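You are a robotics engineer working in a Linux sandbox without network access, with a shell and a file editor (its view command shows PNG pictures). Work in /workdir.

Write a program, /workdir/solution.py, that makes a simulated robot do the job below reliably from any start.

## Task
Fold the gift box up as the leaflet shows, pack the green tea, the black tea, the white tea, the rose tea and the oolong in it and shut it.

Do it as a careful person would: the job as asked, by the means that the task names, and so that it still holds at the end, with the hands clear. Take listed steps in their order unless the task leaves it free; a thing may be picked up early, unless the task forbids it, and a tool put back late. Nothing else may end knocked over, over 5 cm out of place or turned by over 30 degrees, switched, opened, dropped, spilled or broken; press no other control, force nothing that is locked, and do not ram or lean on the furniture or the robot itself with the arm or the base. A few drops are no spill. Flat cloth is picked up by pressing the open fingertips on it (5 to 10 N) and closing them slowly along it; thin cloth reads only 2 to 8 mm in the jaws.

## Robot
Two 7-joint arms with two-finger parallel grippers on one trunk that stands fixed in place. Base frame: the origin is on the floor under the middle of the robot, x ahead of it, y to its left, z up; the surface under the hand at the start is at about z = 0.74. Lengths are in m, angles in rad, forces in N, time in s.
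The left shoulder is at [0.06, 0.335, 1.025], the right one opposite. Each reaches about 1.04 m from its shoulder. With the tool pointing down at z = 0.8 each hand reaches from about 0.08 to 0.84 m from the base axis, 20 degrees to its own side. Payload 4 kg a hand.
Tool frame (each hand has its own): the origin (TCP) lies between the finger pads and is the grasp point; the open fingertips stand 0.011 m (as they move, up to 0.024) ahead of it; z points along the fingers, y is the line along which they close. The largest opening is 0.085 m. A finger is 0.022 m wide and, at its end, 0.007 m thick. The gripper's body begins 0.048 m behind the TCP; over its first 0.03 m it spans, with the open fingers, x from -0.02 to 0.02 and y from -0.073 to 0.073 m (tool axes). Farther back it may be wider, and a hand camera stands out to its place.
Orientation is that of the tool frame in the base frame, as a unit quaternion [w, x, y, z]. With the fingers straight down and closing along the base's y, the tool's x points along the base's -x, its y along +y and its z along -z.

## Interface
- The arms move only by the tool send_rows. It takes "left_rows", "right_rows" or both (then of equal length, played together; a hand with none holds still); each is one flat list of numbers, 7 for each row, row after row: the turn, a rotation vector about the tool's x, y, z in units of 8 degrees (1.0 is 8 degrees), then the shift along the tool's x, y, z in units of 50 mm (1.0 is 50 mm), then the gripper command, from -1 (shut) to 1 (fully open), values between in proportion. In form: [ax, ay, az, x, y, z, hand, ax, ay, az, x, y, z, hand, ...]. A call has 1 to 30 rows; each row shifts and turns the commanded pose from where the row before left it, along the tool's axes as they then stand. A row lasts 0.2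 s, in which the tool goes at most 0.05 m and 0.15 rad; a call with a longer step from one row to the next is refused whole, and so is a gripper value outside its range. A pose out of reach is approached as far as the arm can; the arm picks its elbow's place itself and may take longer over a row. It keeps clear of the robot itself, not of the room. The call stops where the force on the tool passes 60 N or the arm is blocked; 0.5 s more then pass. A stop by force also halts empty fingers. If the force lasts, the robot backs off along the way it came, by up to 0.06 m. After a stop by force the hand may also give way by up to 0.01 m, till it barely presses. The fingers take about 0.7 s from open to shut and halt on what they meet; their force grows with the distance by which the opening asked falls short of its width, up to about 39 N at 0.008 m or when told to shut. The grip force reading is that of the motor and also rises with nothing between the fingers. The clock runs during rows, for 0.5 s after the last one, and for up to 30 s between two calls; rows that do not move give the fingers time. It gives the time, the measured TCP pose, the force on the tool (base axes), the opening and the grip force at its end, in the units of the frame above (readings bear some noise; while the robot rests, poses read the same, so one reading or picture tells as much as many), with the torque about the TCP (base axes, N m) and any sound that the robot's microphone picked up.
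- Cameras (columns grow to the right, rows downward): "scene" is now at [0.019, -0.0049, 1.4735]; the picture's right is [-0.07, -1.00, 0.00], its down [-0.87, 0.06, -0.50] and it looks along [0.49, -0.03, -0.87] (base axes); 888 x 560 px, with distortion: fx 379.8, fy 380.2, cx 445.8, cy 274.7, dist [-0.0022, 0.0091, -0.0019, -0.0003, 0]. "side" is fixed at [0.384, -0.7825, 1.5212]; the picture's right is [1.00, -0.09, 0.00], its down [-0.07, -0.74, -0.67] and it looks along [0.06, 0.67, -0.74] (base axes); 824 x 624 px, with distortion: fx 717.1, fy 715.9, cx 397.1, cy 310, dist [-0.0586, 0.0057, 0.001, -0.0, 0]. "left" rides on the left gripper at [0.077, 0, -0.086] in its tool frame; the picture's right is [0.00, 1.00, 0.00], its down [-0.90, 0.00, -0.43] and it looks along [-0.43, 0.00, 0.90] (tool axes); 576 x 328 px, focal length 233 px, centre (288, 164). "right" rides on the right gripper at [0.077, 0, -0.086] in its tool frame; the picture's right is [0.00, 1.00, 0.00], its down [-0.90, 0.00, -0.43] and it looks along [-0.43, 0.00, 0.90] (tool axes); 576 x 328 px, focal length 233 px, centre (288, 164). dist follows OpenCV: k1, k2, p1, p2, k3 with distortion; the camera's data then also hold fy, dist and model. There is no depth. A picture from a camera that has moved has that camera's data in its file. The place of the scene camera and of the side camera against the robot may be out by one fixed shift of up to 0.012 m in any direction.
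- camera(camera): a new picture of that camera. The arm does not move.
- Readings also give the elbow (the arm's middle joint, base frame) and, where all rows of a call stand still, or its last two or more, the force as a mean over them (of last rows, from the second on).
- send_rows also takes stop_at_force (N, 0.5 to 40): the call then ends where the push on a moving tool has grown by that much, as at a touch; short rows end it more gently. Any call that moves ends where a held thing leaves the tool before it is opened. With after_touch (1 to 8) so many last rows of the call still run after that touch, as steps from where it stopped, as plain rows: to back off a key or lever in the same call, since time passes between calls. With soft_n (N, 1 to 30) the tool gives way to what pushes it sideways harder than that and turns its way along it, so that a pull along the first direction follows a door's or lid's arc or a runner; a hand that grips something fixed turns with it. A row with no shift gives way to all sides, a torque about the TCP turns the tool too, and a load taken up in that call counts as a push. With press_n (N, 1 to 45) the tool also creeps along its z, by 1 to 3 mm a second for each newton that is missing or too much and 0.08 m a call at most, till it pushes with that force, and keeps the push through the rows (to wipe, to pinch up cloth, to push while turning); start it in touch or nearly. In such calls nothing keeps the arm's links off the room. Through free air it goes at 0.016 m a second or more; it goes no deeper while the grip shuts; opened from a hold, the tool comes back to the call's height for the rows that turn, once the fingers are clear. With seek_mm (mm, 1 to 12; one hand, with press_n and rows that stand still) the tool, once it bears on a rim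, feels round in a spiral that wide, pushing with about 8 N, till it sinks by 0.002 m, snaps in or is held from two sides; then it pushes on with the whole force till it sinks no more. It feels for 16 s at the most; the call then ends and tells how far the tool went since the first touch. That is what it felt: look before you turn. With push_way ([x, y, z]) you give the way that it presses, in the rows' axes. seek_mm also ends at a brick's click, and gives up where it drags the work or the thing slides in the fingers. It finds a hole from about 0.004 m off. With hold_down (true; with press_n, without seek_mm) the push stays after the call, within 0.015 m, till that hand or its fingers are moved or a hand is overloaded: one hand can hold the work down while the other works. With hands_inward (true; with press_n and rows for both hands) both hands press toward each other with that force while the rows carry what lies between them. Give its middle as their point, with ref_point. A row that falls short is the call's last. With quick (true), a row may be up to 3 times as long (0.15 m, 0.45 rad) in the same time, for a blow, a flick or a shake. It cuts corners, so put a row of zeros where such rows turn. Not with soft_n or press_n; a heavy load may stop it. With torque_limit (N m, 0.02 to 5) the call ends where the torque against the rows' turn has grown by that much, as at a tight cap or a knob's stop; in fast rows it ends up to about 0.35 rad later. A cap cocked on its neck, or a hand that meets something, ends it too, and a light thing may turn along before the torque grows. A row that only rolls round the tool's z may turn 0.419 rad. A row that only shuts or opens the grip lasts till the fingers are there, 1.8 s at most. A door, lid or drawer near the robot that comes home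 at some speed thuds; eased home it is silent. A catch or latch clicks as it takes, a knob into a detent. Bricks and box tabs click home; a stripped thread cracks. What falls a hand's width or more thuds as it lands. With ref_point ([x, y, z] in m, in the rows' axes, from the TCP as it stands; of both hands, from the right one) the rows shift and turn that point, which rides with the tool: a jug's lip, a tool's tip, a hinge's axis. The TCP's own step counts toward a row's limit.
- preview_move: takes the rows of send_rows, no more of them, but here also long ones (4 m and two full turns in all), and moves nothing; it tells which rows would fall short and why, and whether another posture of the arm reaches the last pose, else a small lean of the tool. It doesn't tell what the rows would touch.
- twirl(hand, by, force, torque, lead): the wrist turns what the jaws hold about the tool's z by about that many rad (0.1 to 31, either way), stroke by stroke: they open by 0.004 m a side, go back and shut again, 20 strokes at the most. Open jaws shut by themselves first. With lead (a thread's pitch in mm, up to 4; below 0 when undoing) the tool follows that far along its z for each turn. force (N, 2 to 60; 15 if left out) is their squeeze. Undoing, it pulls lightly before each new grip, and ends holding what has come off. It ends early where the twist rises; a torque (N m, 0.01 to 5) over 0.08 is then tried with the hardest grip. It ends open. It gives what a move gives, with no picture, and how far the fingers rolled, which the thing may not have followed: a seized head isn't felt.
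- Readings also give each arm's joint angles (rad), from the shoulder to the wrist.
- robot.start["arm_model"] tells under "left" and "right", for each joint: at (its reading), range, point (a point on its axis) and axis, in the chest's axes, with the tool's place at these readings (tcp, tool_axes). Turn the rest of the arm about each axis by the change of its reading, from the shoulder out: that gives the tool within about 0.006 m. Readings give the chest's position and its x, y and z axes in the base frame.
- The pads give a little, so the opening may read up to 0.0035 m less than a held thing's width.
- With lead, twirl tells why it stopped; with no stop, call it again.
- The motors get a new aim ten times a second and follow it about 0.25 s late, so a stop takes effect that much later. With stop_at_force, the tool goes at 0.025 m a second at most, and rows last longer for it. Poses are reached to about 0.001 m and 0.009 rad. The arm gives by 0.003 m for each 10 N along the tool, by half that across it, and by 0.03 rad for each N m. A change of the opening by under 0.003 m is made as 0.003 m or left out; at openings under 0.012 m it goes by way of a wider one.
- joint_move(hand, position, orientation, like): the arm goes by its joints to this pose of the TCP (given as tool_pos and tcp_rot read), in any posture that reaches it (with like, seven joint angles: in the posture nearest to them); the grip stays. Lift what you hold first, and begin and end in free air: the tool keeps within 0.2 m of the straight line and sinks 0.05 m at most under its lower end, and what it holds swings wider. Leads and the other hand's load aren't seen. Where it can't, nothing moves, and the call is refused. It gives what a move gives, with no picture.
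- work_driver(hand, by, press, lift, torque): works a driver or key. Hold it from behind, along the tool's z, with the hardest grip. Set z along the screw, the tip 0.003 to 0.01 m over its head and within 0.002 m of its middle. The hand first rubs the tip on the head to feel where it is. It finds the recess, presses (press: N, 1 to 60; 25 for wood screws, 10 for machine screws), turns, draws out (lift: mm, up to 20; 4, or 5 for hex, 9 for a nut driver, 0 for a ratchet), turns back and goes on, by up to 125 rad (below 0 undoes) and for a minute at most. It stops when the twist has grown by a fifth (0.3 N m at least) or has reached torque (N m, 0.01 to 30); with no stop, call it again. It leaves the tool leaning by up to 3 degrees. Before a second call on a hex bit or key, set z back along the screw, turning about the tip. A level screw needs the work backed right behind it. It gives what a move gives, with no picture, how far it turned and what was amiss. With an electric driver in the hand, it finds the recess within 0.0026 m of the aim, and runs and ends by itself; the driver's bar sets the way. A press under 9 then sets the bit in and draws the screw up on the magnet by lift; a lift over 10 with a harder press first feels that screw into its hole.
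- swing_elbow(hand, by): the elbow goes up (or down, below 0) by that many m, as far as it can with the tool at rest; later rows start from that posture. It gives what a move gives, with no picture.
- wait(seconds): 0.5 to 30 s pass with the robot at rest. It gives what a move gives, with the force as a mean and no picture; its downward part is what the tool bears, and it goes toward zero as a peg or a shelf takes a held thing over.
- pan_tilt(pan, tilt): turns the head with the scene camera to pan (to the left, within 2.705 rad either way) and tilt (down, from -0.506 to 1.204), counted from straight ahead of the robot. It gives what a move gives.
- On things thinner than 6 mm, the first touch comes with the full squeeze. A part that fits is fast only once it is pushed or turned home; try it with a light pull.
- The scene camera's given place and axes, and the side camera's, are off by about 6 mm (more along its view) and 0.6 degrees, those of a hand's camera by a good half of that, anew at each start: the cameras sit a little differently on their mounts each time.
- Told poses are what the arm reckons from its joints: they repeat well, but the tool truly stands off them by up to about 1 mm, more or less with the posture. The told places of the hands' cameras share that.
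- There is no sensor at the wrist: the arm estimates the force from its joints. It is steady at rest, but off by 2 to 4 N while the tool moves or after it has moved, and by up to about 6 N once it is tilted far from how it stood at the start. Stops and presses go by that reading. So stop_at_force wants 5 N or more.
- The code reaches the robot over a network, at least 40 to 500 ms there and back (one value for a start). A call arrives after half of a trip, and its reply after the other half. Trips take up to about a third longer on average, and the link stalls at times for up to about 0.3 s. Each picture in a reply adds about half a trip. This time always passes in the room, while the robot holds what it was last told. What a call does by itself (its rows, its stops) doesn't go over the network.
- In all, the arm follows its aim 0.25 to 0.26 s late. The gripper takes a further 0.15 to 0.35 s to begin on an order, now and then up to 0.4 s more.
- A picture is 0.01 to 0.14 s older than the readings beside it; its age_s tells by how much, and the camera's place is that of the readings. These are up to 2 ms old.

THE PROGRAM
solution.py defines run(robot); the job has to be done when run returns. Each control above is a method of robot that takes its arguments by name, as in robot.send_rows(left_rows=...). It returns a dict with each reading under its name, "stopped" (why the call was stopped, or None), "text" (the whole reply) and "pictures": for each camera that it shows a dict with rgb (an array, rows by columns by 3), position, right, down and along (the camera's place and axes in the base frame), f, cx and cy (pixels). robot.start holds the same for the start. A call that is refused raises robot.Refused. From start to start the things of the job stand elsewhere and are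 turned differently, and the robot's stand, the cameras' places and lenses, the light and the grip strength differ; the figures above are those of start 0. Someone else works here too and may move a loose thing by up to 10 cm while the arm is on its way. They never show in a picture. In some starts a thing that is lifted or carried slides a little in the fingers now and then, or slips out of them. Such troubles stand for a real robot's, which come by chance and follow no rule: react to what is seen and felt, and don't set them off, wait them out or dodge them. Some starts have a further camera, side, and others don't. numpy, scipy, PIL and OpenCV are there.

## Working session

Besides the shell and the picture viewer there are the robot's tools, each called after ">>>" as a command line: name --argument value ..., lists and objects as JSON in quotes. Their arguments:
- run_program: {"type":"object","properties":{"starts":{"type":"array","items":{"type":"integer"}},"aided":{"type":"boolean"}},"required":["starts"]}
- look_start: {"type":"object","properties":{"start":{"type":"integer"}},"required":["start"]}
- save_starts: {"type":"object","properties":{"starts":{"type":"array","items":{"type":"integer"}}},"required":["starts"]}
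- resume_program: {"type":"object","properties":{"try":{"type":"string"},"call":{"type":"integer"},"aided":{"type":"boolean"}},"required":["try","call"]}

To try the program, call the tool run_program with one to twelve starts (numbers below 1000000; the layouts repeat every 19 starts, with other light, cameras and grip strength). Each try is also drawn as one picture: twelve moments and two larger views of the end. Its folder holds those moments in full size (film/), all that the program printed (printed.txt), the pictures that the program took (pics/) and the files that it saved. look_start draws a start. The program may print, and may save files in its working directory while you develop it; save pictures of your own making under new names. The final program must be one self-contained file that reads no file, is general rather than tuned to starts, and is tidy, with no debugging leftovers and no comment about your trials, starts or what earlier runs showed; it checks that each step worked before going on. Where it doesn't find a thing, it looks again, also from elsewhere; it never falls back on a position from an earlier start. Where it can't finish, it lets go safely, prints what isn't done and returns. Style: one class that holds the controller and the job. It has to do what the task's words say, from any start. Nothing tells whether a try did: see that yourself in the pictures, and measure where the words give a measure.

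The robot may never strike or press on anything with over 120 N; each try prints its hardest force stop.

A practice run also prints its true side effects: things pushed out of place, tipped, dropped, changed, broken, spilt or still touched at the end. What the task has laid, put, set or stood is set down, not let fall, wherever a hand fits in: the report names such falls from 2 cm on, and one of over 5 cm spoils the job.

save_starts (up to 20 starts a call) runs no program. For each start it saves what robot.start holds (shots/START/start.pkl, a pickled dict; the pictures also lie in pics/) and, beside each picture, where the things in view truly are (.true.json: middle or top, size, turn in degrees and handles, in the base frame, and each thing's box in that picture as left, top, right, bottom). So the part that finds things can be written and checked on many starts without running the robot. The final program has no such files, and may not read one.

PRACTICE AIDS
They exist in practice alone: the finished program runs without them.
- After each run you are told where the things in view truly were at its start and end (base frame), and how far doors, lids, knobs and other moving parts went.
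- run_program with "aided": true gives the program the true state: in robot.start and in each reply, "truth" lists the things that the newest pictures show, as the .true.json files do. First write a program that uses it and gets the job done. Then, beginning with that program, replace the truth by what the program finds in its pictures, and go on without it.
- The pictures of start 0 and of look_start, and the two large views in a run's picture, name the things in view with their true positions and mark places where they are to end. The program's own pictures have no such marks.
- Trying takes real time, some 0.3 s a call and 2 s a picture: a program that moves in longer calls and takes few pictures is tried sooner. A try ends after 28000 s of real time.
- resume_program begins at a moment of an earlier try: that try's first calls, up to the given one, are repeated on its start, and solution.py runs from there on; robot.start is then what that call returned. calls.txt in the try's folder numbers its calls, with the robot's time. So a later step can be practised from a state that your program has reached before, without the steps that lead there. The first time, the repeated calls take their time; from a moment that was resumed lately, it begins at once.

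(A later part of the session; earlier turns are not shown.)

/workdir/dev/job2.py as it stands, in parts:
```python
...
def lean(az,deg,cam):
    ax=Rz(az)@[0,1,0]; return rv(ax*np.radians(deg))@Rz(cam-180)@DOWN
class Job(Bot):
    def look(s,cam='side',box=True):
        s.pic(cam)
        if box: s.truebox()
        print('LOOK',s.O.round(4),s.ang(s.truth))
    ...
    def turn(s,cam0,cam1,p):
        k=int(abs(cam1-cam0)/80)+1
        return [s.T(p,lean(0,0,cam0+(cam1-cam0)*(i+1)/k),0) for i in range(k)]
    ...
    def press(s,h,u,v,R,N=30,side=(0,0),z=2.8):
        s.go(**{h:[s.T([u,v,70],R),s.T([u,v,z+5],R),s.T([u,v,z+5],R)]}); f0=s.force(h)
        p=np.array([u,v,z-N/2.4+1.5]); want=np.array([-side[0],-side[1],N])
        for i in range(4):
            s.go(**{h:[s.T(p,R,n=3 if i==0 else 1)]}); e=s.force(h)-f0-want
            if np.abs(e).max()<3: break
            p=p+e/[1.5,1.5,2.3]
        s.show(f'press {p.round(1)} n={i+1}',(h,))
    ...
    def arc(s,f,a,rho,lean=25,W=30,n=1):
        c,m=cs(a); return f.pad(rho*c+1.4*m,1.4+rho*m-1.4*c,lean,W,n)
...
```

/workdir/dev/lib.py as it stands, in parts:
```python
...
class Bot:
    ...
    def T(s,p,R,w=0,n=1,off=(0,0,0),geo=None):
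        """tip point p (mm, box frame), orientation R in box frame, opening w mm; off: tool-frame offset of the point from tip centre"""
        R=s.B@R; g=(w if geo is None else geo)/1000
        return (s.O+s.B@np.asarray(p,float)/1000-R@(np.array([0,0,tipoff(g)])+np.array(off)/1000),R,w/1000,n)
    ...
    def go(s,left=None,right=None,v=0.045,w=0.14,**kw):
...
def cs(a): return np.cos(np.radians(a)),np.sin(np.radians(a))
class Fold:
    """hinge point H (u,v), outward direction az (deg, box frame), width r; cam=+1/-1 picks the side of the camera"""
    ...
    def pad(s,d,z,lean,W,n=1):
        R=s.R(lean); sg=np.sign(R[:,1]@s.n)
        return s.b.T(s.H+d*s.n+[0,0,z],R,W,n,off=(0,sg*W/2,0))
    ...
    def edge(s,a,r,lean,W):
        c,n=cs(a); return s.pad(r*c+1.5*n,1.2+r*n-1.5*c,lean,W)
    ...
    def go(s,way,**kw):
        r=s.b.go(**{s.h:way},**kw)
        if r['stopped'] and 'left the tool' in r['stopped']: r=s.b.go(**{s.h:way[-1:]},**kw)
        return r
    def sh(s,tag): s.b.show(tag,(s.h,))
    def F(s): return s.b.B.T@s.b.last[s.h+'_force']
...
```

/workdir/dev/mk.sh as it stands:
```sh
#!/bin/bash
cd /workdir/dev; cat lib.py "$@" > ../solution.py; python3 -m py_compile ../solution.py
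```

>>> resume_program --try "023_start12" --call 39 --aided true

```text
start 12: the program ran to its end; ended at 123 s after 39 calls; force stops 0; side effects: gb box is still touched; gb box inner is still touched; picture: runs/024_start12/film.png
truly, at the start (base frame, m): gift box middle [0.471, -0.014, 0.741], turned -84.0 degrees; green tea middle [0.501, 0.21, 0.748], turned 168.0 degrees; gift box inside top [0.473, -0.014, 0.743], turned -84.0 degrees; black tea middle [0.411, 0.303, 0.748], turned -75.0 degrees; white tea middle [0.583, 0.335, 0.748], turned 116.0 degrees; rose tea middle [0.588, -0.208, 0.748], turned -134.0 degrees; oolong middle [0.475, -0.318, 0.748], turned -174.0 degrees; gift box right side middle [0.482, -0.126, 0.741], turned to 0.0 degrees (shut 90.0, open 0.0); gift box right back ear middle [0.584, -0.116, 0.741], turned to 0.0 degrees (shut 90.0, open 0.0); gift box right front ear middle [0.378, -0.137, 0.741], turned to -0.0 degrees (shut 90.0, open 0.0); gift box back wall middle [0.574, -0.004, 0.741], turned to -0.0 degrees (shut 90.0, open 0.0); gift box right lid wing middle [0.685, -0.097, 0.741], turned to 0.0 degrees (shut 90.0, open 0.0); gift box front wall middle [0.368, -0.024, 0.741], turned to -0.0 degrees (shut 90.0, open 0.0); gift box left side middle [0.46, 0.099, 0.741], turned to 0.0 degrees (shut 90.0, open 0.0); gift box wall top middle [0.344, -0.027, 0.741], turned to -0.0 degrees (shut 90.0, open 0.0); gift box lid middle [0.671, 0.006, 0.741], turned to 0.0 degrees (shut 90.0, open 0.0)
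truly, at the end (base frame, m): gift box middle [0.47, -0.013, 0.741], turned -84.0 degrees; green tea middle [0.501, 0.21, 0.748], turned 168.0 degrees; gift box inside top [0.472, -0.013, 0.743], turned -84.0 degrees; black tea middle [0.411, 0.303, 0.748], turned -75.0 degrees; white tea middle [0.583, 0.335, 0.748], turned 116.0 degrees; rose tea middle [0.588, -0.208, 0.748], turned -134.0 degrees; oolong middle [0.475, -0.318, 0.748], turned -174.0 degrees; gift box inner wall middle [0.383, -0.022, 0.811], turned to 7.6 degrees (shut 90.0, open 0.0); gift box wall top middle [0.38, -0.022, 0.787], turned to 14.2 degrees (shut 90.0, open 0.0); gift box back wall middle [0.573, -0.002, 0.742], turned to 0.0 degrees (shut 90.0, open 0.0); gift box left back ear middle [0.547, 0.073, 0.77], turned to 72.7 degrees (shut 90.0, open 0.0); gift box front wall middle [0.384, -0.022, 0.763], turned to 77.4 degrees (shut 90.0, open 0.0); gift box left front ear middle [0.382, 0.052, 0.771], turned to 84.3 degrees (shut 90.0, open 0.0); gift box left side middle [0.46, 0.086, 0.762], turned to 69.1 degrees (shut 90.0, open 0.0); gift box right front ear middle [0.397, -0.095, 0.771], turned to 84.3 degrees (shut 90.0, open 0.0); gift box right back ear middle [0.564, -0.081, 0.77], turned to 71.6 degrees (shut 90.0, open 0.0)
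truly, parts that move: gift box right side turns from 90 (shut) to 0 (open) degrees: 0 at the start, 0 to 138.2 on the way, 69.9 at the end; gift box right back ear turns from 90 (shut) to 0 (open) degrees: 0 at the start, -7.1 to 138.6 on the way, 71.6 at the end; gift box right front ear turns from 90 (shut) to 0 (open) degrees: -0 at the start, -7.1 to 137.5 on the way, 84.3 at the end; gift box back wall turns from 90 (shut) to 0 (open) degrees: -0 at the start, -0 to -0 on the way, 0 at the end; gift box right lid wing turns from 90 (shut) to 0 (open) degrees: 0 at the start, 0 to 0 on the way, 0 at the end; gift box front wall turns from 90 (shut) to 0 (open) degrees: -0 at the start, -0 to 88.8 on the way, 77.4 at the end; gift box left side turns from 90 (shut) to 0 (open) degrees: 0 at the start, 0 to 138.1 on the way, 69.1 at the end; gift box wall top turns from 90 (shut) to 0 (open) degrees: -0 at the start, -0 to 33.9 on the way, 14.2 at the end
 lbe=73 fw=84 ls=70 lfe=88 rbe=72 rfe=88
rest |r [-173.6,1.0,78.0] F[1.7,-1.3,0.0] w40 box[0,0,1]-84 iw=8 lbe=73 wt=13 ls=70 rbe=72 fw=39 rs=70 lfe=69
roll0 |r [-108.0,0.6,67.7] F[1.8,-0.9,1.2] w42 box[0,0,1]-84 iw=8 wt=14 lbe=73 fw=46 ls=70 lfe=69 rbe=72 rfe=69
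roll (-73, 74, 15) |r [-93.5,0.9,69.4] F[0.3,-0.2,1.0] w40 box[0,0,1]-84 iw=8 wt=15 lbe=73 fw=56 lfe=74 ls=69 rfe=74 rbe=72
roll (-62, 69, 12) |r [-82.7,1.1,65.9] F[-0.8,-0.6,1.9] w41 box[0,0,1]-84 iw=8 wt=16 fw=64 lbe=73 lfe=78 rfe=78 ls=69 rbe=72
roll (-54, 61, 10) |r [-75.2,0.7,59.0] F[-1.3,-1.3,2.1] w41 box[0,0,1]-84 iw=8 wt=16 fw=72 lbe=73 lfe=82 rfe=82 ls=69 rbe=72
LOOK [ 0.47  -0.013  0.74 ] box[0,0,1]-84 iw=8 wt=16 fw=72 lbe=73 lfe=82 rfe=82 ls=69 rbe=72
roll (-50, 52, 10) |r [-71.1,0.8,49.7] F[-2.6,-0.8,3.0] w41 box[0,0,1]-84 iw=8 wt=15 fw=78 lbe=73 lfe=84 rfe=84 ls=69 rbe=72
roll (-49, 45, 10) |r [-70.3,0.6,42.6] F[-2.6,-1.2,2.5] w41 box[0,0,1]-84 iw=8 wt=13 fw=79 lbe=73 lfe=85 rfe=85 ls=69 rbe=72
LOOK [ 0.47  -0.013  0.74 ] box[0,0,1]-84 iw=8 wt=13 fw=79 lbe=73 lfe=85 rfe=85 ls=69 rbe=72
roll (-49, 38, 8) |r [-70.3,0.5,36.8] F[-1.1,-0.8,1.9] w41 box[0,0,1]-84 iw=8 wt=13 fw=77 lbe=73 lfe=84 rfe=84 ls=69 rbe=72
roll (-50, 32, 3) |r [-71.3,0.7,31.9] F[-2.3,-0.3,0.9] w41 box[0,0,1]-84 wt=13 iw=8 fw=76 lbe=73 lfe=84 rfe=84 ls=69 rbe=72
LOOK [ 0.47  -0.013  0.74 ] box[0,0,1]-84 wt=13 iw=8 fw=76 lbe=73 lfe=84 rfe=84 ls=69 rbe=72
LOOK [ 0.47  -0.013  0.74 ] box[0,0,1]-84 wt=13 iw=8 fw=77 lbe=73 lfe=84 rfe=84 ls=69 rbe=72
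LOOK [ 0.47  -0.013  0.74 ] box[0,0,1]-84 wt=13 iw=8 fw=77 lbe=73 lfe=84 rfe=84 ls=69 rbe=72
close (-54, 27, 0, 30) |r [-70.6,1.1,28.5] F[-0.8,-2.0,1.5] w30 box[0,0,1]-84 wt=13 iw=8 fw=86 lbe=73 lfe=88 rfe=88 ls=69 rbe=72
close (-62, 22, 0, 22) |r [-73.6,0.8,23.6] F[-0.9,-0.3,2.8] w22 box[0,0,1]-84 wt=12 iw=8 fw=86 lbe=73 lfe=88 rfe=88 ls=69 rbe=72
close (-68, 20, 0, 15) |r [-76.4,0.5,21.5] F[0.0,-0.9,3.3] w16 box[0,0,1]-84 wt=10 fw=87 iw=6 lbe=73 lfe=88 rfe=88 ls=69 rbe=72
close (-74, 20, 0, 8) |r [-79.2,0.7,21.4] F[-0.4,-0.2,2.2] w8 box[0,0,1]-84 wt=7 fw=89 iw=4 lbe=73 lfe=89 rfe=89 ls=69 rbe=72
LOOK [ 0.47  -0.013  0.74 ] box[0,0,1]-84 wt=7 fw=89 iw=4 lbe=73 lfe=89 rfe=89 ls=69 rbe=72
open |r [-78.1,1.1,71.2] F[-0.2,0.2,0.7] w20 box[0,0,1]-84 iw=8 wt=14 lbe=73 fw=77 lfe=84 ls=69 rfe=84 rbe=72
LOOK [ 0.47  -0.013  0.74 ] box[0,0,1]-84 iw=8 wt=14 lbe=73 fw=77 lfe=84 ls=69 rfe=84 rbe=72
LOOK [ 0.47  -0.013  0.74 ] box[0,0,1]-84 iw=8 wt=14 lbe=73 fw=77 lfe=84 ls=69 rfe=84 rbe=72
```

```bash
cd /workdir; head -12 runs/024_start12/printed.txt; head -20 runs/024_start12/calls.txt | tail -3; sed -n 40,58p runs/024_start12/calls.txt; ls runs/024_start12/pics
```

```text
LOOK [ 0.469 -0.013  0.74 ] box[0,0,2]-84 ls=74 rs=73 rbe=72 lfe=69 lbe=73 rfe=69
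press [ 35.6  12.7 -15.7] n=3 |l [42.3,9.9,5.2] F[1.7,1.1,29.5] w0 box[0,0,1]-84 lbe=73 ls=74 rbe=72 rs=73 rfe=69 lfe=69
LOOK [ 0.469 -0.013  0.74 ] box[0,0,1]-84 lbe=73 ls=74 rbe=72 lfe=69 rfe=69
push 10.9 n=3 |r [-140.2,0.7,2.4] F[-13.4,-0.5,2.5] w62 box[1,0,1]-84 lbe=73 lfe=69 rfe=69 ls=74 rbe=72
lift |r [-121.1,0.2,51.9] F[-6.4,-0.2,6.4] w62 box[1,0,1]-84 iw=23 wt=34 lbe=73 lfe=69 rfe=69 ls=74 rbe=72
under |r [-143.2,0.3,21.0] F[-1.5,-1.0,-0.2] w31 box[1,0,1]-84 iw=11 wt=18 fw=4 lbe=73 ls=74 rbe=72 lfe=69 rfe=69
50 |r [-116.2,-0.0,62.8] F[0.2,-0.5,-0.6] w31 box[1,0,1]-84 iw=15 wt=25 lbe=73 fw=32 ls=74 rbe=72 lfe=69 rfe=69
103 |r [-54.7,1.2,75.8] F[-0.2,-1.0,4.7] w30 box[1,0,1]-84 iw=16 wt=26 lbe=73 fw=84 ls=70 lfe=88 rbe=72 rfe=88
LOOK [ 0.47  -0.013  0.74 ] box[0,0,1]-84 iw=16 wt=26 lbe=73 fw=84 ls=70 lfe=88 rbe=72 rfe=88
rest |r [-173.6,1.0,78.0] F[1.7,-1.3,0.0] w40 box[0,0,1]-84 iw=8 lbe=73 wt=13 ls=70 rbe=72 fw=39 rs=70 lfe=69
roll0 |r [-108.0,0.6,67.7] F[1.8,-0.9,1.2] w42 box[0,0,1]-84 iw=8 wt=14 lbe=73 fw=46 ls=70 lfe=69 rbe=72 rfe=69
roll (-73, 74, 15) |r [-93.5,0.9,69.4] F[0.3,-0.2,1.0] w40 box[0,0,1]-84 iw=8 wt=15 lbe=73 fw=56 lfe=74 ls=69 rfe=74 rbe=72
18 27.6 s send_rows
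19 28.3 s send_rows
20 30.3 s send_rows
40 77.8 s camera
41 83.2 s send_rows
42 86.0 s send_rows
43 87.1 s send_rows
44 87.9 s send_rows
45 88.6 s send_rows
46 90.2 s send_rows
47 90.3 s camera
48 91.8 s send_rows
49 93.0 s send_rows
50 93.8 s send_rows
51 94.6 s send_rows
52 96.3 s send_rows
53 98.5 s send_rows
54 100.2 s send_rows
55 102.4 s send_rows
56 102.5 s camera
57 104.2 s send_rows
58 106.0 s send_rows
052_side.json
052_side.png
061_right.json
061_right.png
072_right.json
072_right.png
079_right.json
079_right.png
082_right.json
082_right.png
086_right.json
086_right.png
087_side.json
087_side.png
088_right.json
088_right.png
094_right.json
094_right.png
096_right.json
096_right.png
097_side.json
097_side.png
```

```bash
cd /workdir; cat > dev/r6.py <<'EOF'
def run(robot):
    j=Job(robot); j.look('right')
    f=Fold(j,'right',(-81.5,0),180,89.5,cam=-1)
    def I(u,z,ln,W,n=2):   # inner finger's pad edge at (u,z)
        R=f.R(ln); sg=np.sign(R[:,1]@f.n); return j.T([u,0,z],R,W,n,off=(0,-sg*W/2,0))
    f.go([I(-170,80,20,40),I(-165,50,20,40),I(-142,50,20,40),I(-118,62,20,40),I(-92,72,20,40)]); f.sh('roll0')
    for p in [(-73,74,15),(-62,69,12),(-54,61,10),(-50,52,10),(-49,45,10),(-49,38,8),(-50,32,3)]:
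        f.go([I(*p,40)]); f.sh(f'roll {p}')
        if p[1] in(61,45,32): j.look('right')
    j.look('side'); j.look('right')
    for p in [(-54,27,0,30),(-62,22,0,22),(-68,20,0,15),(-74,20,0,8)]:
        f.go([I(*p,4)]); f.sh(f'close {p}')
    j.look('right')
    f.go([I(-68,20,0,20,4),I(-68,70,0,20)]); f.sh('open')
    j.look('right'); j.look('side')
EOF
dev/mk.sh job2.py r6.py
```

```text
(no output)
```

>>> resume_program --try "024_start12" --call 57 --aided true

```text
start 12: the program ran to its end; ended at 140 s after 23 calls; force stops 0; side effects: gb box is still touched; gb box inner is still touched; picture: runs/025_start12/film.png
truly, at the start (base frame, m): gift box middle [0.471, -0.014, 0.741], turned -84.0 degrees; green tea middle [0.501, 0.21, 0.748], turned 168.0 degrees; gift box inside top [0.473, -0.014, 0.743], turned -84.0 degrees; black tea middle [0.411, 0.303, 0.748], turned -75.0 degrees; white tea middle [0.583, 0.335, 0.748], turned 116.0 degrees; rose tea middle [0.588, -0.208, 0.748], turned -134.0 degrees; oolong middle [0.475, -0.318, 0.748], turned -174.0 degrees; gift box right side middle [0.482, -0.126, 0.741], turned to 0.0 degrees (shut 90.0, open 0.0); gift box right back ear middle [0.584, -0.116, 0.741], turned to 0.0 degrees (shut 90.0, open 0.0); gift box right front ear middle [0.378, -0.137, 0.741], turned to -0.0 degrees (shut 90.0, open 0.0); gift box back wall middle [0.574, -0.004, 0.741], turned to -0.0 degrees (shut 90.0, open 0.0); gift box right lid wing middle [0.685, -0.097, 0.741], turned to 0.0 degrees (shut 90.0, open 0.0); gift box front wall middle [0.368, -0.024, 0.741], turned to -0.0 degrees (shut 90.0, open 0.0); gift box left side middle [0.46, 0.099, 0.741], turned to 0.0 degrees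 (shut 90.0, open 0.0); gift box wall top middle [0.344, -0.027, 0.741], turned to -0.0 degrees (shut 90.0, open 0.0); gift box lid middle [0.671, 0.006, 0.741], turned to 0.0 degrees (shut 90.0, open 0.0)
truly, at the end (base frame, m): gift box middle [0.471, -0.013, 0.741], turned -84.0 degrees; green tea middle [0.501, 0.21, 0.748], turned 168.0 degrees; gift box inside top [0.473, -0.013, 0.743], turned -84.0 degrees; black tea middle [0.411, 0.303, 0.748], turned -75.0 degrees; white tea middle [0.583, 0.335, 0.748], turned 116.0 degrees; rose tea middle [0.588, -0.208, 0.748], turned -134.0 degrees; oolong middle [0.475, -0.318, 0.748], turned -174.0 degrees; gift box inner wall middle [0.405, -0.02, 0.806], turned to 19.6 degrees (shut 90.0, open 0.0); gift box wall top middle [0.389, -0.021, 0.788], turned to 28.4 degrees (shut 90.0, open 0.0); gift box back wall middle [0.574, -0.002, 0.741], turned to 0.0 degrees (shut 90.0, open 0.0); gift box left back ear middle [0.548, 0.07, 0.768], turned to 72.7 degrees (shut 90.0, open 0.0); gift box front wall middle [0.389, -0.021, 0.763], turned to 86.9 degrees (shut 90.0, open 0.0); gift box left side middle [0.461, 0.084, 0.762], turned to 75.4 degrees (shut 90.0, open 0.0); gift box left front ear middle [0.386, 0.049, 0.769], turned to 90.0 degrees (shut 90.0, open 0.0); gift box right front ear middle [0.401, -0.091, 0.769], turned to 90.0 degrees (shut 90.0, open 0.0); gift box right back ear middle [0.564, -0.078, 0.768], turned to 71.6 degrees (shut 90.0, open 0.0)
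truly, parts that move: gift box right side turns from 90 (shut) to 0 (open) degrees: 0 at the start, 0 to 75.5 on the way, 75.3 at the end; gift box right back ear turns from 90 (shut) to 0 (open) degrees: 0 at the start, 0 to 71.7 on the way, 71.6 at the end; gift box right front ear turns from 90 (shut) to 0 (open) degrees: -0 at the start, -0 to 120.1 on the way, 90 at the end; gift box back wall turns from 90 (shut) to 0 (open) degrees: -0 at the start, -0 to -0 on the way, 0 at the end; gift box right lid wing turns from 90 (shut) to 0 (open) degrees: 0 at the start, 0 to 0 on the way, 0 at the end; gift box front wall turns from 90 (shut) to 0 (open) degrees: -0 at the start, -0 to 97.3 on the way, 86.9 at the end; gift box left side turns from 90 (shut) to 0 (open) degrees: 0 at the start, 0 to 75.6 on the way, 75.4 at the end; gift box wall top turns from 90 (shut) to 0 (open) degrees: -0 at the start, -0 to 46.6 on the way, 28.4 at the end
.6,-0.1,64.8] F[-0.5,-1.9,3.3] w40 box[0,0,1]-84 iw=10 wt=18 fw=77 lbe=73 ls=69 lfe=84 rbe=72 rfe=84
roll (-73, 74, 15) |r [-92.1,0.5,68.0] F[-1.1,-0.4,0.9] w40 box[0,0,1]-84 iw=11 wt=19 fw=89 lbe=73 lfe=93 rfe=93 ls=69 rbe=72
roll (-62, 69, 12) |r [-81.7,0.7,65.3] F[-1.4,-0.7,3.8] w40 box[0,0,1]-84 iw=14 wt=24 fw=95 lbe=73 lfe=104 rfe=104 ls=70 rbe=72
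roll (-54, 61, 10) |r [-73.2,0.6,60.2] F[-0.9,-1.3,6.3] w41 box[0,0,1]-84 iw=19 wt=31 fw=97 lbe=73 lfe=111 rfe=111 ls=70 rbe=72
LOOK [ 0.47  -0.013  0.74 ] box[0,0,1]-84 iw=19 wt=31 fw=97 lbe=73 lfe=111 rfe=111 ls=70 rbe=72
roll (-50, 52, 10) |r [-66.5,0.6,54.2] F[0.9,-1.4,13.3] w42 box[0,0,1]-84 iw=23 wt=38 fw=97 lbe=73 lfe=117 rfe=117 ls=72 rbe=72
roll (-49, 45, 10) |r [-62.4,0.7,50.4] F[3.8,-2.6,17.3] w42 box[0,0,1]-84 iw=28 wt=40 fw=97 lbe=73 lfe=120 rfe=120 ls=73 rbe=72
LOOK [ 0.47  -0.013  0.74 ] box[0,0,1]-84 iw=28 wt=40 fw=97 lbe=73 lfe=120 rfe=120 ls=73 rbe=72
roll (-49, 38, 8) |r [-65.4,1.5,41.5] F[2.9,-0.9,11.2] w44 box[0,0,1]-84 iw=30 wt=47 fw=89 lbe=73 lfe=109 rfe=109 ls=75 rbe=72
roll (-50, 32, 3) |r [-67.9,0.6,35.2] F[0.9,0.0,8.5] w43 box[0,0,1]-84 iw=28 wt=44 fw=89 lbe=73 lfe=103 rfe=103 ls=75 rbe=72
LOOK [ 0.47  -0.013  0.74 ] box[0,0,1]-84 iw=28 wt=44 fw=89 lbe=73 lfe=103 rfe=103 ls=75 rbe=72
LOOK [ 0.47  -0.013  0.74 ] box[0,0,1]-84 iw=28 wt=44 fw=89 lbe=73 lfe=103 rfe=103 ls=75 rbe=72
LOOK [ 0.47  -0.013  0.74 ] box[0,0,1]-84 iw=28 wt=44 fw=89 lbe=73 lfe=103 rfe=103 ls=75 rbe=72
close (-54, 27, 0, 30) |r [-68.9,0.9,32.4] F[-1.2,-0.9,12.2] w36 box[0,0,1]-84 wt=36 iw=25 fw=94 lbe=73 lfe=105 rfe=105 ls=76 rbe=72
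close (-62, 22, 0, 22) |r [-72.2,1.1,32.3] F[-2.4,-2.4,20.7] w35 box[0,0,1]-84 wt=36 iw=30 fw=89 lbe=73 lfe=98 rfe=98 ls=76 rbe=72
close (-68, 20, 0, 15) |r [-72.9,0.9,32.3] F[-1.7,-3.3,22.1] w35 box[0,0,1]-84 wt=36 iw=31 fw=88 lbe=73 lfe=97 rfe=97 ls=76 rbe=72
close (-74, 20, 0, 8) |r [-73.9,1.0,32.1] F[-0.4,-2.2,21.0] w34 box[0,0,1]-84 wt=36 iw=33 fw=86 lbe=73 lfe=94 rfe=94 ls=76 rbe=72
LOOK [ 0.47  -0.013  0.74 ] box[0,0,1]-84 wt=36 iw=33 fw=86 lfe=94 rfe=94 ls=76 rbe=72 rs=76
  STOP stopped in row 6 (right hand): the held thing left the tool; the commanded pose is now the measured one
open |r [-77.6,0.0,70.6] F[-1.2,-2.0,-0.2] w20 box[1,0,1]-84 iw=20 wt=28 fw=87 ls=75 lfe=90 rfe=90 rbe=72 rs=75
LOOK [ 0.471 -0.013  0.74 ] box[0,0,1]-84 iw=20 wt=28 lbe=73 fw=87 ls=75 lfe=90 rfe=90 rbe=72
LOOK [ 0.471 -0.013  0.74 ] box[0,0,1]-84 iw=20 wt=28 lbe=73 fw=87 ls=75 lfe=90 rfe=90 rbe=72
```

```bash
cd /workdir; ls runs/025_start12/pics; cat > dev/mont.py <<'EOF'
import sys,cv2,numpy as np
out=sys.argv[1]; cols=int(sys.argv[2]); ims=[]
for a in sys.argv[3:]:
    p=a.split(':'); im=cv2.imread(p[0])
    if len(p)>1:
        x0,y0,x1,y1=map(int,p[1].split(',')); im=im[y0:y1,x0:x1]
    W=1500//cols; im=cv2.resize(im,(W,int(im.shape[0]*W/im.shape[1])),interpolation=cv2.INTER_CUBIC)
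    cv2.putText(im,p[0].split('/')[-1],(4,14),0,0.5,(0,255,255),1); ims.append(im)
rows=[]
for i in range(0,len(ims),cols):
    r=ims[i:i+cols]; H=max(x.shape[0] for x in r); R=np.zeros((H,W*cols,3),np.uint8)
    for k,x in enumerate(r): R[:x.shape[0],k*W:(k+1)*W]=x
    rows.append(R)
cv2.imwrite(out,np.vstack(rows))
EOF
cd runs/025_start12/pics; R=($(ls *right.png)); S=($(ls *side.png)); python3 /workdir/dev/mont.py /tmp/m.png 3 ${R[-6]} ${R[-5]} ${R[-4]} ${R[-1]} ${S[-2]}:200,220,440,420 ${S[-1]}:200,220,440,420
```

```text
076_right.json
076_right.png
082_right.json
082_right.png
085_right.json
085_right.png
089_right.json
089_right.png
090_side.json
090_side.png
091_right.json
091_right.png
097_right.json
097_right.png
101_right.json
101_right.png
102_side.json
102_side.png
```

View /tmp/m.png

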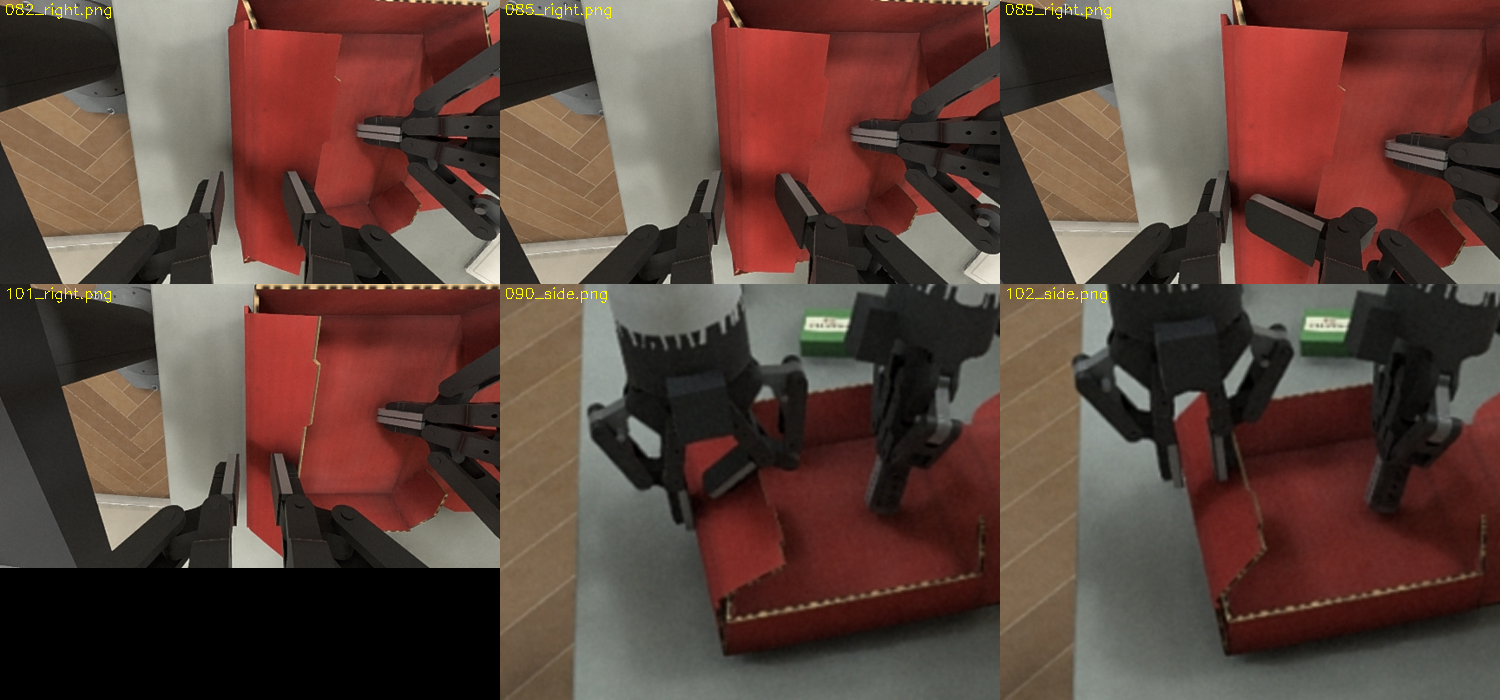

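```bash
cd /workdir; cat > dev/r6.py <<'EOF'
def run(robot):
    j=Job(robot); j.look('right')
    f=Fold(j,'right',(-81.5,0),180,89.5,cam=-1)
    def I(u,z,ln,W,n=2):   # inner finger's pad edge at (u,z)
        R=f.R(ln); sg=np.sign(R[:,1]@f.n); return j.T([u,0,z],R,W,n,off=(0,-sg*W/2,0))
    f.go([I(-170,85,45,45),I(-165,52,45,45),I(-142,50,45,45),I(-118,60,48,45),I(-92,68,52,45)]); f.sh('roll0')
    for p in [(-74,70,52),(-64,65,52),(-57,58,50),(-53,51,47),(-52,44,45),(-52,38,42)]:
        f.go([I(*p,45)]); f.sh(f'roll {p}')
        if p[1] in(58,44): j.look('right')
    j.look('side'); j.look('right')
    for p in [(-53,32,38,40),(-56,26,30,33),(-61,21,22,24),(-68,18,12,16),(-74,18,0,8)]:
        f.go([I(*p,4)]); f.sh(f'close {p}')
        if p[1] in(26,21): j.look('right')
    j.look('right')
    f.go([I(-68,20,0,20,4),I(-68,70,0,20)]); f.sh('open')
    j.look('right'); j.look('side')
EOF
dev/mk.sh job2.py r6.py
```

```text
(no output)
```

>>> resume_program --try "024_start12" --call 57 --aided true

```text
start 12: the program ran to its end; ended at 129 s after 24 calls; force stops 0; side effects: gb box is still touched; picture: runs/026_start12/film.png
truly, at the start (base frame, m): gift box middle [0.471, -0.014, 0.741], turned -84.0 degrees; green tea middle [0.501, 0.21, 0.748], turned 168.0 degrees; gift box inside top [0.473, -0.014, 0.743], turned -84.0 degrees; black tea middle [0.411, 0.303, 0.748], turned -75.0 degrees; white tea middle [0.583, 0.335, 0.748], turned 116.0 degrees; rose tea middle [0.588, -0.208, 0.748], turned -134.0 degrees; oolong middle [0.475, -0.318, 0.748], turned -174.0 degrees; gift box right side middle [0.482, -0.126, 0.741], turned to 0.0 degrees (shut 90.0, open 0.0); gift box right back ear middle [0.584, -0.116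, 0.741], turned to 0.0 degrees (shut 90.0, open 0.0); gift box right front ear middle [0.378, -0.137, 0.741], turned to -0.0 degrees (shut 90.0, open 0.0); gift box back wall middle [0.574, -0.004, 0.741], turned to -0.0 degrees (shut 90.0, open 0.0); gift box right lid wing middle [0.685, -0.097, 0.741], turned to 0.0 degrees (shut 90.0, open 0.0); gift box front wall middle [0.368, -0.024, 0.741], turned to -0.0 degrees (shut 90.0, open 0.0); gift box left side middle [0.46, 0.099, 0.741], turned to 0.0 degrees (shut 90.0, open 0.0); gift box wall top middle [0.344, -0.027, 0.741], turned to -0.0 degrees (shut 90.0, open 0.0); gift box lid middle [0.671, 0.006, 0.741], turned to 0.0 degrees (shut 90.0, open 0.0)
truly, at the end (base frame, m): gift box middle [0.473, -0.012, 0.741], turned -84.0 degrees; green tea middle [0.501, 0.21, 0.748], turned 168.0 degrees; gift box inside top [0.474, -0.012, 0.743], turned -84.0 degrees; black tea middle [0.411, 0.303, 0.748], turned -75.0 degrees; white tea middle [0.583, 0.335, 0.748], turned 116.0 degrees; rose tea middle [0.588, -0.208, 0.748], turned -134.0 degrees; oolong middle [0.475, -0.318, 0.748], turned -174.0 degrees; gift box back wall middle [0.575, -0.002, 0.741], turned to 0.0 degrees (shut 90.0, open 0.0); gift box left back ear middle [0.55, 0.071, 0.768], turned to 72.6 degrees (shut 90.0, open 0.0); gift box inner wall middle [0.37, -0.023, 0.806], turned to 8.1 degrees (shut 90.0, open 0.0); gift box wall top middle [0.368, -0.023, 0.781], turned to 30.3 degrees (shut 90.0, open 0.0); gift box left side middle [0.463, 0.084, 0.762], turned to 74.6 degrees (shut 90.0, open 0.0); gift box right back ear middle [0.566, -0.078, 0.768], turned to 71.6 degrees (shut 90.0, open 0.0); gift box front wall middle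 [0.38, -0.022, 0.76], turned to 57.1 degrees (shut 90.0, open 0.0); gift box left front ear middle [0.383, 0.05, 0.769], turned to 80.5 degrees (shut 90.0, open 0.0); gift box right front ear middle [0.398, -0.092, 0.769], turned to 81.4 degrees (shut 90.0, open 0.0)
truly, parts that move: gift box right side turns from 90 (shut) to 0 (open) degrees: 0 at the start, 0 to 69.9 on the way, 69.9 at the end; gift box right back ear turns from 90 (shut) to 0 (open) degrees: 0 at the start, 0 to 71.6 on the way, 71.6 at the end; gift box right front ear turns from 90 (shut) to 0 (open) degrees: -0 at the start, -0 to 139.1 on the way, 81.4 at the end; gift box back wall turns from 90 (shut) to 0 (open) degrees: -0 at the start, -0 to -0 on the way, 0 at the end; gift box right lid wing turns from 90 (shut) to 0 (open) degrees: 0 at the start, 0 to 0 on the way, 0 at the end; gift box front wall turns from 90 (shut) to 0 (open) degrees: -0 at the start, -0 to 100.1 on the way, 57.1 at the end; gift box left side turns from 90 (shut) to 0 (open) degrees: 0 at the start, 0 to 75.1 on the way, 74.6 at the end; gift box wall top turns from 90 (shut) to 0 (open) degrees: -0 at the start, -0 to 55.3 on the way, 30.3 at the end
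|r [-87.6,-0.4,52.3] F[-0.8,0.9,1.8] w45 box[0,0,1]-84 wt=17 iw=10 fw=88 lbe=73 lfe=91 rfe=91 ls=69 rbe=72
roll (-64, 65, 52) |r [-77.7,0.1,48.3] F[-0.4,0.6,5.9] w46 box[0,0,1]-84 wt=22 iw=12 fw=94 lbe=73 lfe=102 rfe=102 ls=70 rbe=72
roll (-57, 58, 50) |r [-72.1,0.1,43.5] F[-0.4,1.1,6.8] w46 box[0,0,1]-84 wt=30 iw=16 fw=97 lbe=73 lfe=110 rfe=110 ls=70 rbe=72
LOOK [ 0.47  -0.013  0.74 ] box[0,0,1]-84 wt=30 iw=16 fw=97 lbe=73 lfe=110 rfe=110 ls=70 rbe=72
roll (-53, 51, 47) |r [-68.1,0.0,39.1] F[-2.4,-2.8,10.8] w46 box[0,0,1]-84 wt=38 fw=99 iw=20 lbe=73 lfe=121 rfe=121 ls=70 rbe=72
roll (-52, 44, 45) |r [-66.8,0.2,36.6] F[-1.9,-3.5,17.6] w47 box[0,0,1]-84 wt=42 fw=100 iw=20 lbe=73 lfe=127 rfe=128 ls=71 rbe=72
LOOK [ 0.47  -0.013  0.74 ] box[0,0,1]-84 wt=42 fw=100 iw=20 lbe=73 lfe=127 rfe=128 ls=71 rbe=72
roll (-52, 38, 42) |r [-67.1,0.3,35.7] F[-3.6,-2.0,24.7] w48 box[0,0,1]-84 wt=45 fw=100 iw=20 lbe=73 lfe=129 rfe=130 ls=72 rbe=72
LOOK [ 0.47  -0.013  0.74 ] box[0,0,1]-84 wt=45 fw=100 iw=20 lbe=73 lfe=129 rfe=130 ls=72 rbe=72
LOOK [ 0.47  -0.013  0.74 ] box[0,0,1]-84 wt=45 fw=100 iw=20 lbe=73 lfe=129 rfe=130 ls=72 rbe=72
close (-53, 32, 38, 40) |r [-66.2,0.5,37.7] F[-3.5,-4.8,32.3] w43 box[0,0,1]-84 wt=47 fw=100 iw=20 lbe=73 lfe=131 rfe=132 ls=73 rbe=72
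close (-56, 26, 30, 33) |r [-64.9,0.4,40.1] F[-2.9,-5.6,40.3] w36 box[0,0,1]-84 wt=50 iw=20 fw=100 lbe=73 lfe=134 rfe=135 ls=74 rbe=72
LOOK [ 0.47  -0.013  0.74 ] box[0,0,1]-84 wt=50 iw=20 fw=100 lbe=73 lfe=134 rfe=135 ls=74 rbe=72
close (-61, 21, 22, 24) |r [-63.2,0.6,43.7] F[-0.5,-7.4,47.7] w28 box[0,0,1]-84 wt=53 iw=20 fw=99 lbe=73 lfe=136 rfe=138 ls=74 rbe=72
LOOK [ 0.47  -0.013  0.74 ] box[0,0,1]-84 wt=53 iw=20 fw=99 lbe=73 lfe=136 rfe=138 ls=74 rbe=72
close (-68, 18, 12, 16) |r [-63.7,0.8,46.0] F[4.3,-7.3,52.3] w23 box[0,0,1]-84 wt=54 iw=20 fw=99 lbe=73 lfe=138 rfe=139 ls=75 rbe=72
  STOP stopped in row 4 (right hand): the held thing left the tool; the commanded pose is now the measured one
close (-74, 18, 0, 8) |r [-58.7,2.2,51.7] F[0.4,-1.7,6.7] w7 box[2,1,1]-84 iw=14 wt=55 fw=97 lbe=73 lfe=126 rfe=126 ls=75 rbe=72
LOOK [ 0.472 -0.012  0.74 ] box[0,0,1]-84 iw=14 wt=55 fw=97 lbe=73 lfe=126 rfe=126 ls=75 rbe=72
open |r [-62.5,1.6,100.3] F[0.4,-0.5,0.0] w20 box[1,0,1]-84 lbe=73 iw=8 wt=30 ls=75 rbe=72 fw=57 lfe=80 rfe=81
LOOK [ 0.473 -0.012  0.74 ] box[0,0,1]-84 lbe=73 iw=8 wt=30 ls=75 rbe=72 fw=57 lfe=80 rfe=81
LOOK [ 0.473 -0.012  0.74 ] box[0,0,1]-84 lbe=73 iw=8 wt=30 ls=75 rbe=72 fw=57 lfe=80 rfe=81
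```

```bash
cd /workdir; cat > dev/r6.py <<'EOF'
def run(robot):
    j=Job(robot); j.look('right')
    f=Fold(j,'right',(-81.5,0),180,89.5,cam=-1)
    def I(u,z,ln,W,n=2):   # inner finger's pad edge at (u,z)
        R=f.R(ln); sg=np.sign(R[:,1]@f.n); return j.T([u,0,z],R,W,n,off=(0,-sg*W/2,0))
    f.go([I(-170,85,45,45),I(-165,52,45,45),I(-142,52,45,45),I(-118,66,45,45),I(-92,75,45,45)]); f.sh('roll0')
    for p in [(-74,75,45),(-66,70,45),(-65,63,45),(-65,56,45),(-65,50,45),(-64,44,42),(-62,38,40)]:
        f.go([I(*p,45)]); f.sh(f'roll {p}')
        if p[1] in(56,44): j.look('right')
    j.look('right')
    for p in [(-60,32,36,36),(-62,26,30,30),(-66,21,22,22),(-70,18,12,15),(-74,18,0,8)]:
        f.go([I(*p,4)]); f.sh(f'close {p}')
        if p[1] in(26,21): j.look('right')
    j.look('right')
    f.go([I(-68,20,0,20,4),I(-68,70,0,20)]); f.sh('open')
    j.look('right'); j.look('side')
EOF
dev/mk.sh job2.py r6.py
```

```text
(no output)
```

>>> resume_program --try "024_start12" --call 57 --aided true

```text
start 12: the program ran to its end; ended at 127 s after 23 calls; force stops 1, the hardest at 60 N; side effects: gb box is still touched; picture: runs/027_start12/film.png
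truly, at the start (base frame, m): gift box middle [0.471, -0.014, 0.741], turned -84.0 degrees; green tea middle [0.501, 0.21, 0.748], turned 168.0 degrees; gift box inside top [0.473, -0.014, 0.743], turned -84.0 degrees; black tea middle [0.411, 0.303, 0.748], turned -75.0 degrees; white tea middle [0.583, 0.335, 0.748], turned 116.0 degrees; rose tea middle [0.588, -0.208, 0.748], turned -134.0 degrees; oolong middle [0.475, -0.318, 0.748], turned -174.0 degrees; gift box right side middle [0.482, -0.126, 0.741], turned to 0.0 degrees (shut 90.0, open 0.0); gift box right back ear middle [0.584, -0.116, 0.741], turned to 0.0 degrees (shut 90.0, open 0.0); gift box right front ear middle [0.378, -0.137, 0.741], turned to -0.0 degrees (shut 90.0, open 0.0); gift box back wall middle [0.574, -0.004, 0.741], turned to -0.0 degrees (shut 90.0, open 0.0); gift box right lid wing middle [0.685, -0.097, 0.741], turned to 0.0 degrees (shut 90.0, open 0.0); gift box front wall middle [0.368, -0.024, 0.741], turned to -0.0 degrees (shut 90.0, open 0.0); gift box left side middle [0.46, 0.099, 0.741], turned to 0.0 degrees (shut 90.0, open 0.0); gift box wall top middle [0.344, -0.027, 0.741], turned to -0.0 degrees (shut 90.0, open 0.0); gift box lid middle [0.671, 0.006, 0.741], turned to 0.0 degrees (shut 90.0, open 0.0)
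truly, at the end (base frame, m): gift box middle [0.471, -0.012, 0.741], turned -84.0 degrees; green tea middle [0.501, 0.21, 0.748], turned 168.0 degrees; gift box inside top [0.473, -0.012, 0.743], turned -84.0 degrees; black tea middle [0.411, 0.303, 0.748], turned -75.0 degrees; white tea middle [0.583, 0.335, 0.748], turned 116.0 degrees; rose tea middle [0.588, -0.208, 0.748], turned -134.0 degrees; oolong middle [0.475, -0.318, 0.748], turned -174.0 degrees; gift box back wall middle [0.574, -0.002, 0.741], turned to -0.0 degrees (shut 90.0, open 0.0); gift box inner wall middle [0.369, -0.023, 0.805], turned to 8.0 degrees (shut 90.0, open 0.0); gift box left back ear middle [0.549, 0.071, 0.769], turned to 72.7 degrees (shut 90.0, open 0.0); gift box wall top middle [0.367, -0.023, 0.781], turned to 30.7 degrees (shut 90.0, open 0.0); gift box left side middle [0.461, 0.085, 0.762], turned to 73.7 degrees (shut 90.0, open 0.0); gift box right back ear middle [0.565, -0.078, 0.768], turned to 71.6 degrees (shut 90.0, open 0.0); gift box front wall middle [0.378, -0.022, 0.76], turned to 56.9 degrees (shut 90.0, open 0.0); gift box left front ear middle [0.38, 0.051, 0.77], turned to 77.4 degrees (shut 90.0, open 0.0); gift box right front ear middle [0.395, -0.093, 0.769], turned to 77.5 degrees (shut 90.0, open 0.0)
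truly, parts that move: gift box right side turns from 90 (shut) to 0 (open) degrees: 0 at the start, 0 to 69.9 on the way, 69.9 at the end; gift box right back ear turns from 90 (shut) to 0 (open) degrees: 0 at the start, 0 to 71.6 on the way, 71.6 at the end; gift box right front ear turns from 90 (shut) to 0 (open) degrees: -0 at the start, -0 to 135.9 on the way, 77.5 at the end; gift box back wall turns from 90 (shut) to 0 (open) degrees: -0 at the start, -0 to -0 on the way, -0 at the end; gift box right lid wing turns from 90 (shut) to 0 (open) degrees: 0 at the start, 0 to 0 on the way, 0 at the end; gift box front wall turns from 90 (shut) to 0 (open) degrees: -0 at the start, -0 to 99.4 on the way, 56.9 at the end; gift box left side turns from 90 (shut) to 0 (open) degrees: 0 at the start, 0 to 75.1 on the way, 73.7 at the end; gift box wall top turns from 90 (shut) to 0 (open) degrees: -0 at the start, -0 to 59.6 on the way, 30.7 at the end
85 lbe=73 rfe=88 lfe=88 ls=69 rbe=72
roll (-66, 70, 45) |r [-82.6,0.6,55.2] F[0.1,1.0,4.6] w46 box[0,0,1]-84 wt=22 iw=14 fw=89 lbe=73 lfe=95 rfe=95 ls=69 rbe=72
roll (-65, 63, 45) |r [-81.2,-0.3,48.3] F[0.4,0.4,5.2] w46 box[0,0,1]-84 wt=23 iw=14 fw=94 lbe=73 lfe=102 rfe=102 ls=70 rbe=72
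roll (-65, 56, 45) |r [-80.6,-0.2,43.8] F[0.0,-0.7,7.6] w46 box[0,0,1]-84 wt=26 iw=15 fw=96 lbe=73 lfe=106 rfe=106 ls=70 rbe=72
LOOK [ 0.47  -0.013  0.74 ] box[0,0,1]-84 wt=26 iw=15 fw=96 lbe=73 lfe=106 rfe=106 ls=70 rbe=72
roll (-65, 50, 45) |r [-80.0,-0.2,39.8] F[0.7,-0.3,11.4] w46 box[0,0,1]-84 wt=31 fw=97 iw=16 lbe=73 lfe=110 rfe=110 ls=70 rbe=72
roll (-64, 44, 42) |r [-78.7,-0.1,37.4] F[1.6,0.7,16.5] w47 box[0,0,1]-84 wt=38 fw=98 iw=17 lbe=73 lfe=117 rfe=117 ls=70 rbe=72
LOOK [ 0.47  -0.013  0.74 ] box[0,0,1]-84 wt=38 fw=98 iw=17 lbe=73 lfe=117 rfe=117 ls=70 rbe=72
roll (-62, 38, 40) |r [-77.6,-0.2,35.9] F[-0.6,-1.2,23.4] w48 box[0,0,1]-84 wt=43 fw=99 iw=17 lbe=73 lfe=123 rfe=123 ls=71 rbe=72
LOOK [ 0.47  -0.013  0.74 ] box[0,0,1]-84 wt=43 fw=99 iw=17 lbe=73 lfe=123 rfe=123 ls=71 rbe=72
close (-60, 32, 36, 36) |r [-74.2,0.1,38.1] F[-7.3,-4.0,32.4] w39 box[0,0,1]-84 wt=49 fw=99 iw=15 lbe=73 lfe=127 rfe=128 ls=73 rbe=72
close (-62, 26, 30, 30) |r [-72.8,0.1,40.5] F[-6.0,-6.0,42.8] w33 box[0,0,1]-84 wt=52 fw=99 iw=13 lbe=73 lfe=130 rfe=131 ls=73 rbe=72
LOOK [ 0.47  -0.013  0.74 ] box[0,0,1]-84 wt=52 fw=99 iw=13 lbe=73 lfe=130 rfe=131 ls=73 rbe=72
close (-66, 21, 22, 22) |r [-70.1,0.4,43.8] F[-3.8,-6.6,48.0] w24 box[0,0,1]-84 wt=56 iw=12 fw=99 lbe=73 lfe=132 rfe=133 ls=74 rbe=72
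LOOK [ 0.47  -0.013  0.74 ] box[0,0,1]-84 wt=56 iw=11 fw=99 lbe=73 lfe=132 rfe=133 ls=74 rbe=72
close (-70, 18, 12, 15) |r [-67.6,0.4,46.4] F[0.5,-8.5,56.4] w16 box[0,0,1]-84 wt=60 iw=10 fw=99 lbe=73 lfe=134 rfe=136 ls=75 rbe=72
  STOP stopped in row 4 (right hand): the force on the tool passed its limit at 60 N (the readings are from after the stop); the commanded pose is now the me
close (-74, 18, 0, 8) |r [-64.8,1.1,51.5] F[-0.3,-1.4,7.9] w7 box[1,1,1]-84 iw=12 wt=52 fw=97 lbe=73 lfe=122 rfe=122 ls=74 rbe=72
LOOK [ 0.471 -0.012  0.74 ] box[0,0,1]-84 iw=12 wt=52 fw=97 lbe=73 lfe=122 rfe=122 ls=74 rbe=72
open |r [-70.1,0.1,100.0] F[1.2,-0.1,-0.6] w20 box[0,0,1]-84 iw=8 lbe=73 wt=31 ls=74 rbe=72 fw=57 lfe=77 rfe=78
LOOK [ 0.471 -0.012  0.74 ] box[0,0,1]-84 iw=8 lbe=73 wt=31 ls=74 rbe=72 fw=57 lfe=77 rfe=78
LOOK [ 0.471 -0.012  0.74 ] box[0,0,1]-84 iw=8 lbe=73 wt=31 ls=74 rbe=72 fw=57 lfe=77 rfe=78
```

```bash
cd /workdir; cat > dev/r5.py <<'EOF'
def run(robot):
    j=Job(robot); j.look()
    j.go(left=j.turn(180,360,[40,160,130]),right=j.turn(180,90,[-150,-120,130]))
    j.press('left',42,10,lean(30,25,360),30,(-5,0))
    f=Fold(j,'right',(-124.5,0),180,46.5,cam=-1)
    f.go([f.pad(f.r+6,60,5,60)]); j.look('right')
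    r=f.r; W=60
    f.go([f.pad(r+6,60,5,W),f.pad(r+6,5,5,W,2),f.pad(r+6,-0.3,5,W,2)]); f0=f.F()@f.n
    pre=10.5
    f.go([f.pad(r-pre,-0.3,5,W,3)]); f.sh('push')
    f.go([f.edge(a,r-pre*min(1,1-(a-25)/80),5+a*0.3,W) for a in np.linspace(10,65,6)]); f.sh('lift')
    f.go([f.edge(50,r+10,25,W),f.pad(r+10,15,15,W),f.pad(r+6,4,10,36,2),f.pad(r-5,4,10,36,2)]); f.sh('under')
    for a in (40,55,70,85):
        c,m=cs(a); f.go([f.pad(45*c-2,45*m-13,5,36,2)]); f.sh(f'edge {a}')
    for a in (100,120,140,150):
        f.go([j.arc(f,a,32,5,36,2)]); f.sh(f'arc {a}')
    j.look('right')
    j.last=j.r.wait(seconds=4)
    f.go([j.arc(f,a,32,5,36) for a in (120,90,70)]+[f.pad(22,20,5,80,3)]); f.sh('rest'); j.look('right')
    f=Fold(j,'right',(-81.5,0),180,47,cam=-1); W=80
    f.go([f.pad(58,0,5,W,2),f.pad(50,0,5,W,2)]); f.sh('near')
    f.go([f.pad(39,0,5,W,3)]); f.sh('push')
    for a,rho in ((12,39),(25,38),(40,36),(55,33),(70,30),(87,28)):
        f.go([j.arc(f,a,rho,5+a*0.4,W,2)]); f.sh(f'up {a}')
    j.look('right')
    def I(u,z,ln,W,n=2):   # inner finger's pad edge at (u,z)
        R=f.R(ln); sg=np.sign(R[:,1]@f.n); return j.T([u,0,z],R,W,n,off=(0,-sg*W/2,0))
    f.go([f.pad(3,29,40,45,5)]); f.sh('w45')
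    for p in [(-50,50,40,45),(-50,43,40,45),(-52,36,38,41),(-56,29,32,33),(-61,23,22,24),(-68,18,12,16),(-74,18,0,8)]:
        f.go([I(*p,4)]); f.sh(f'close {p}')
        if p[1] in(43,29,23): j.look('right')
        if f.F()[2]>35: break
    j.look('right')
    f.go([I(-68,20,0,20,4),I(-68,70,0,20)]); f.sh('open')
    j.look('right'); j.look('side')
EOF
dev/mk.sh job2.py r5.py
```

```text
(no output)
```

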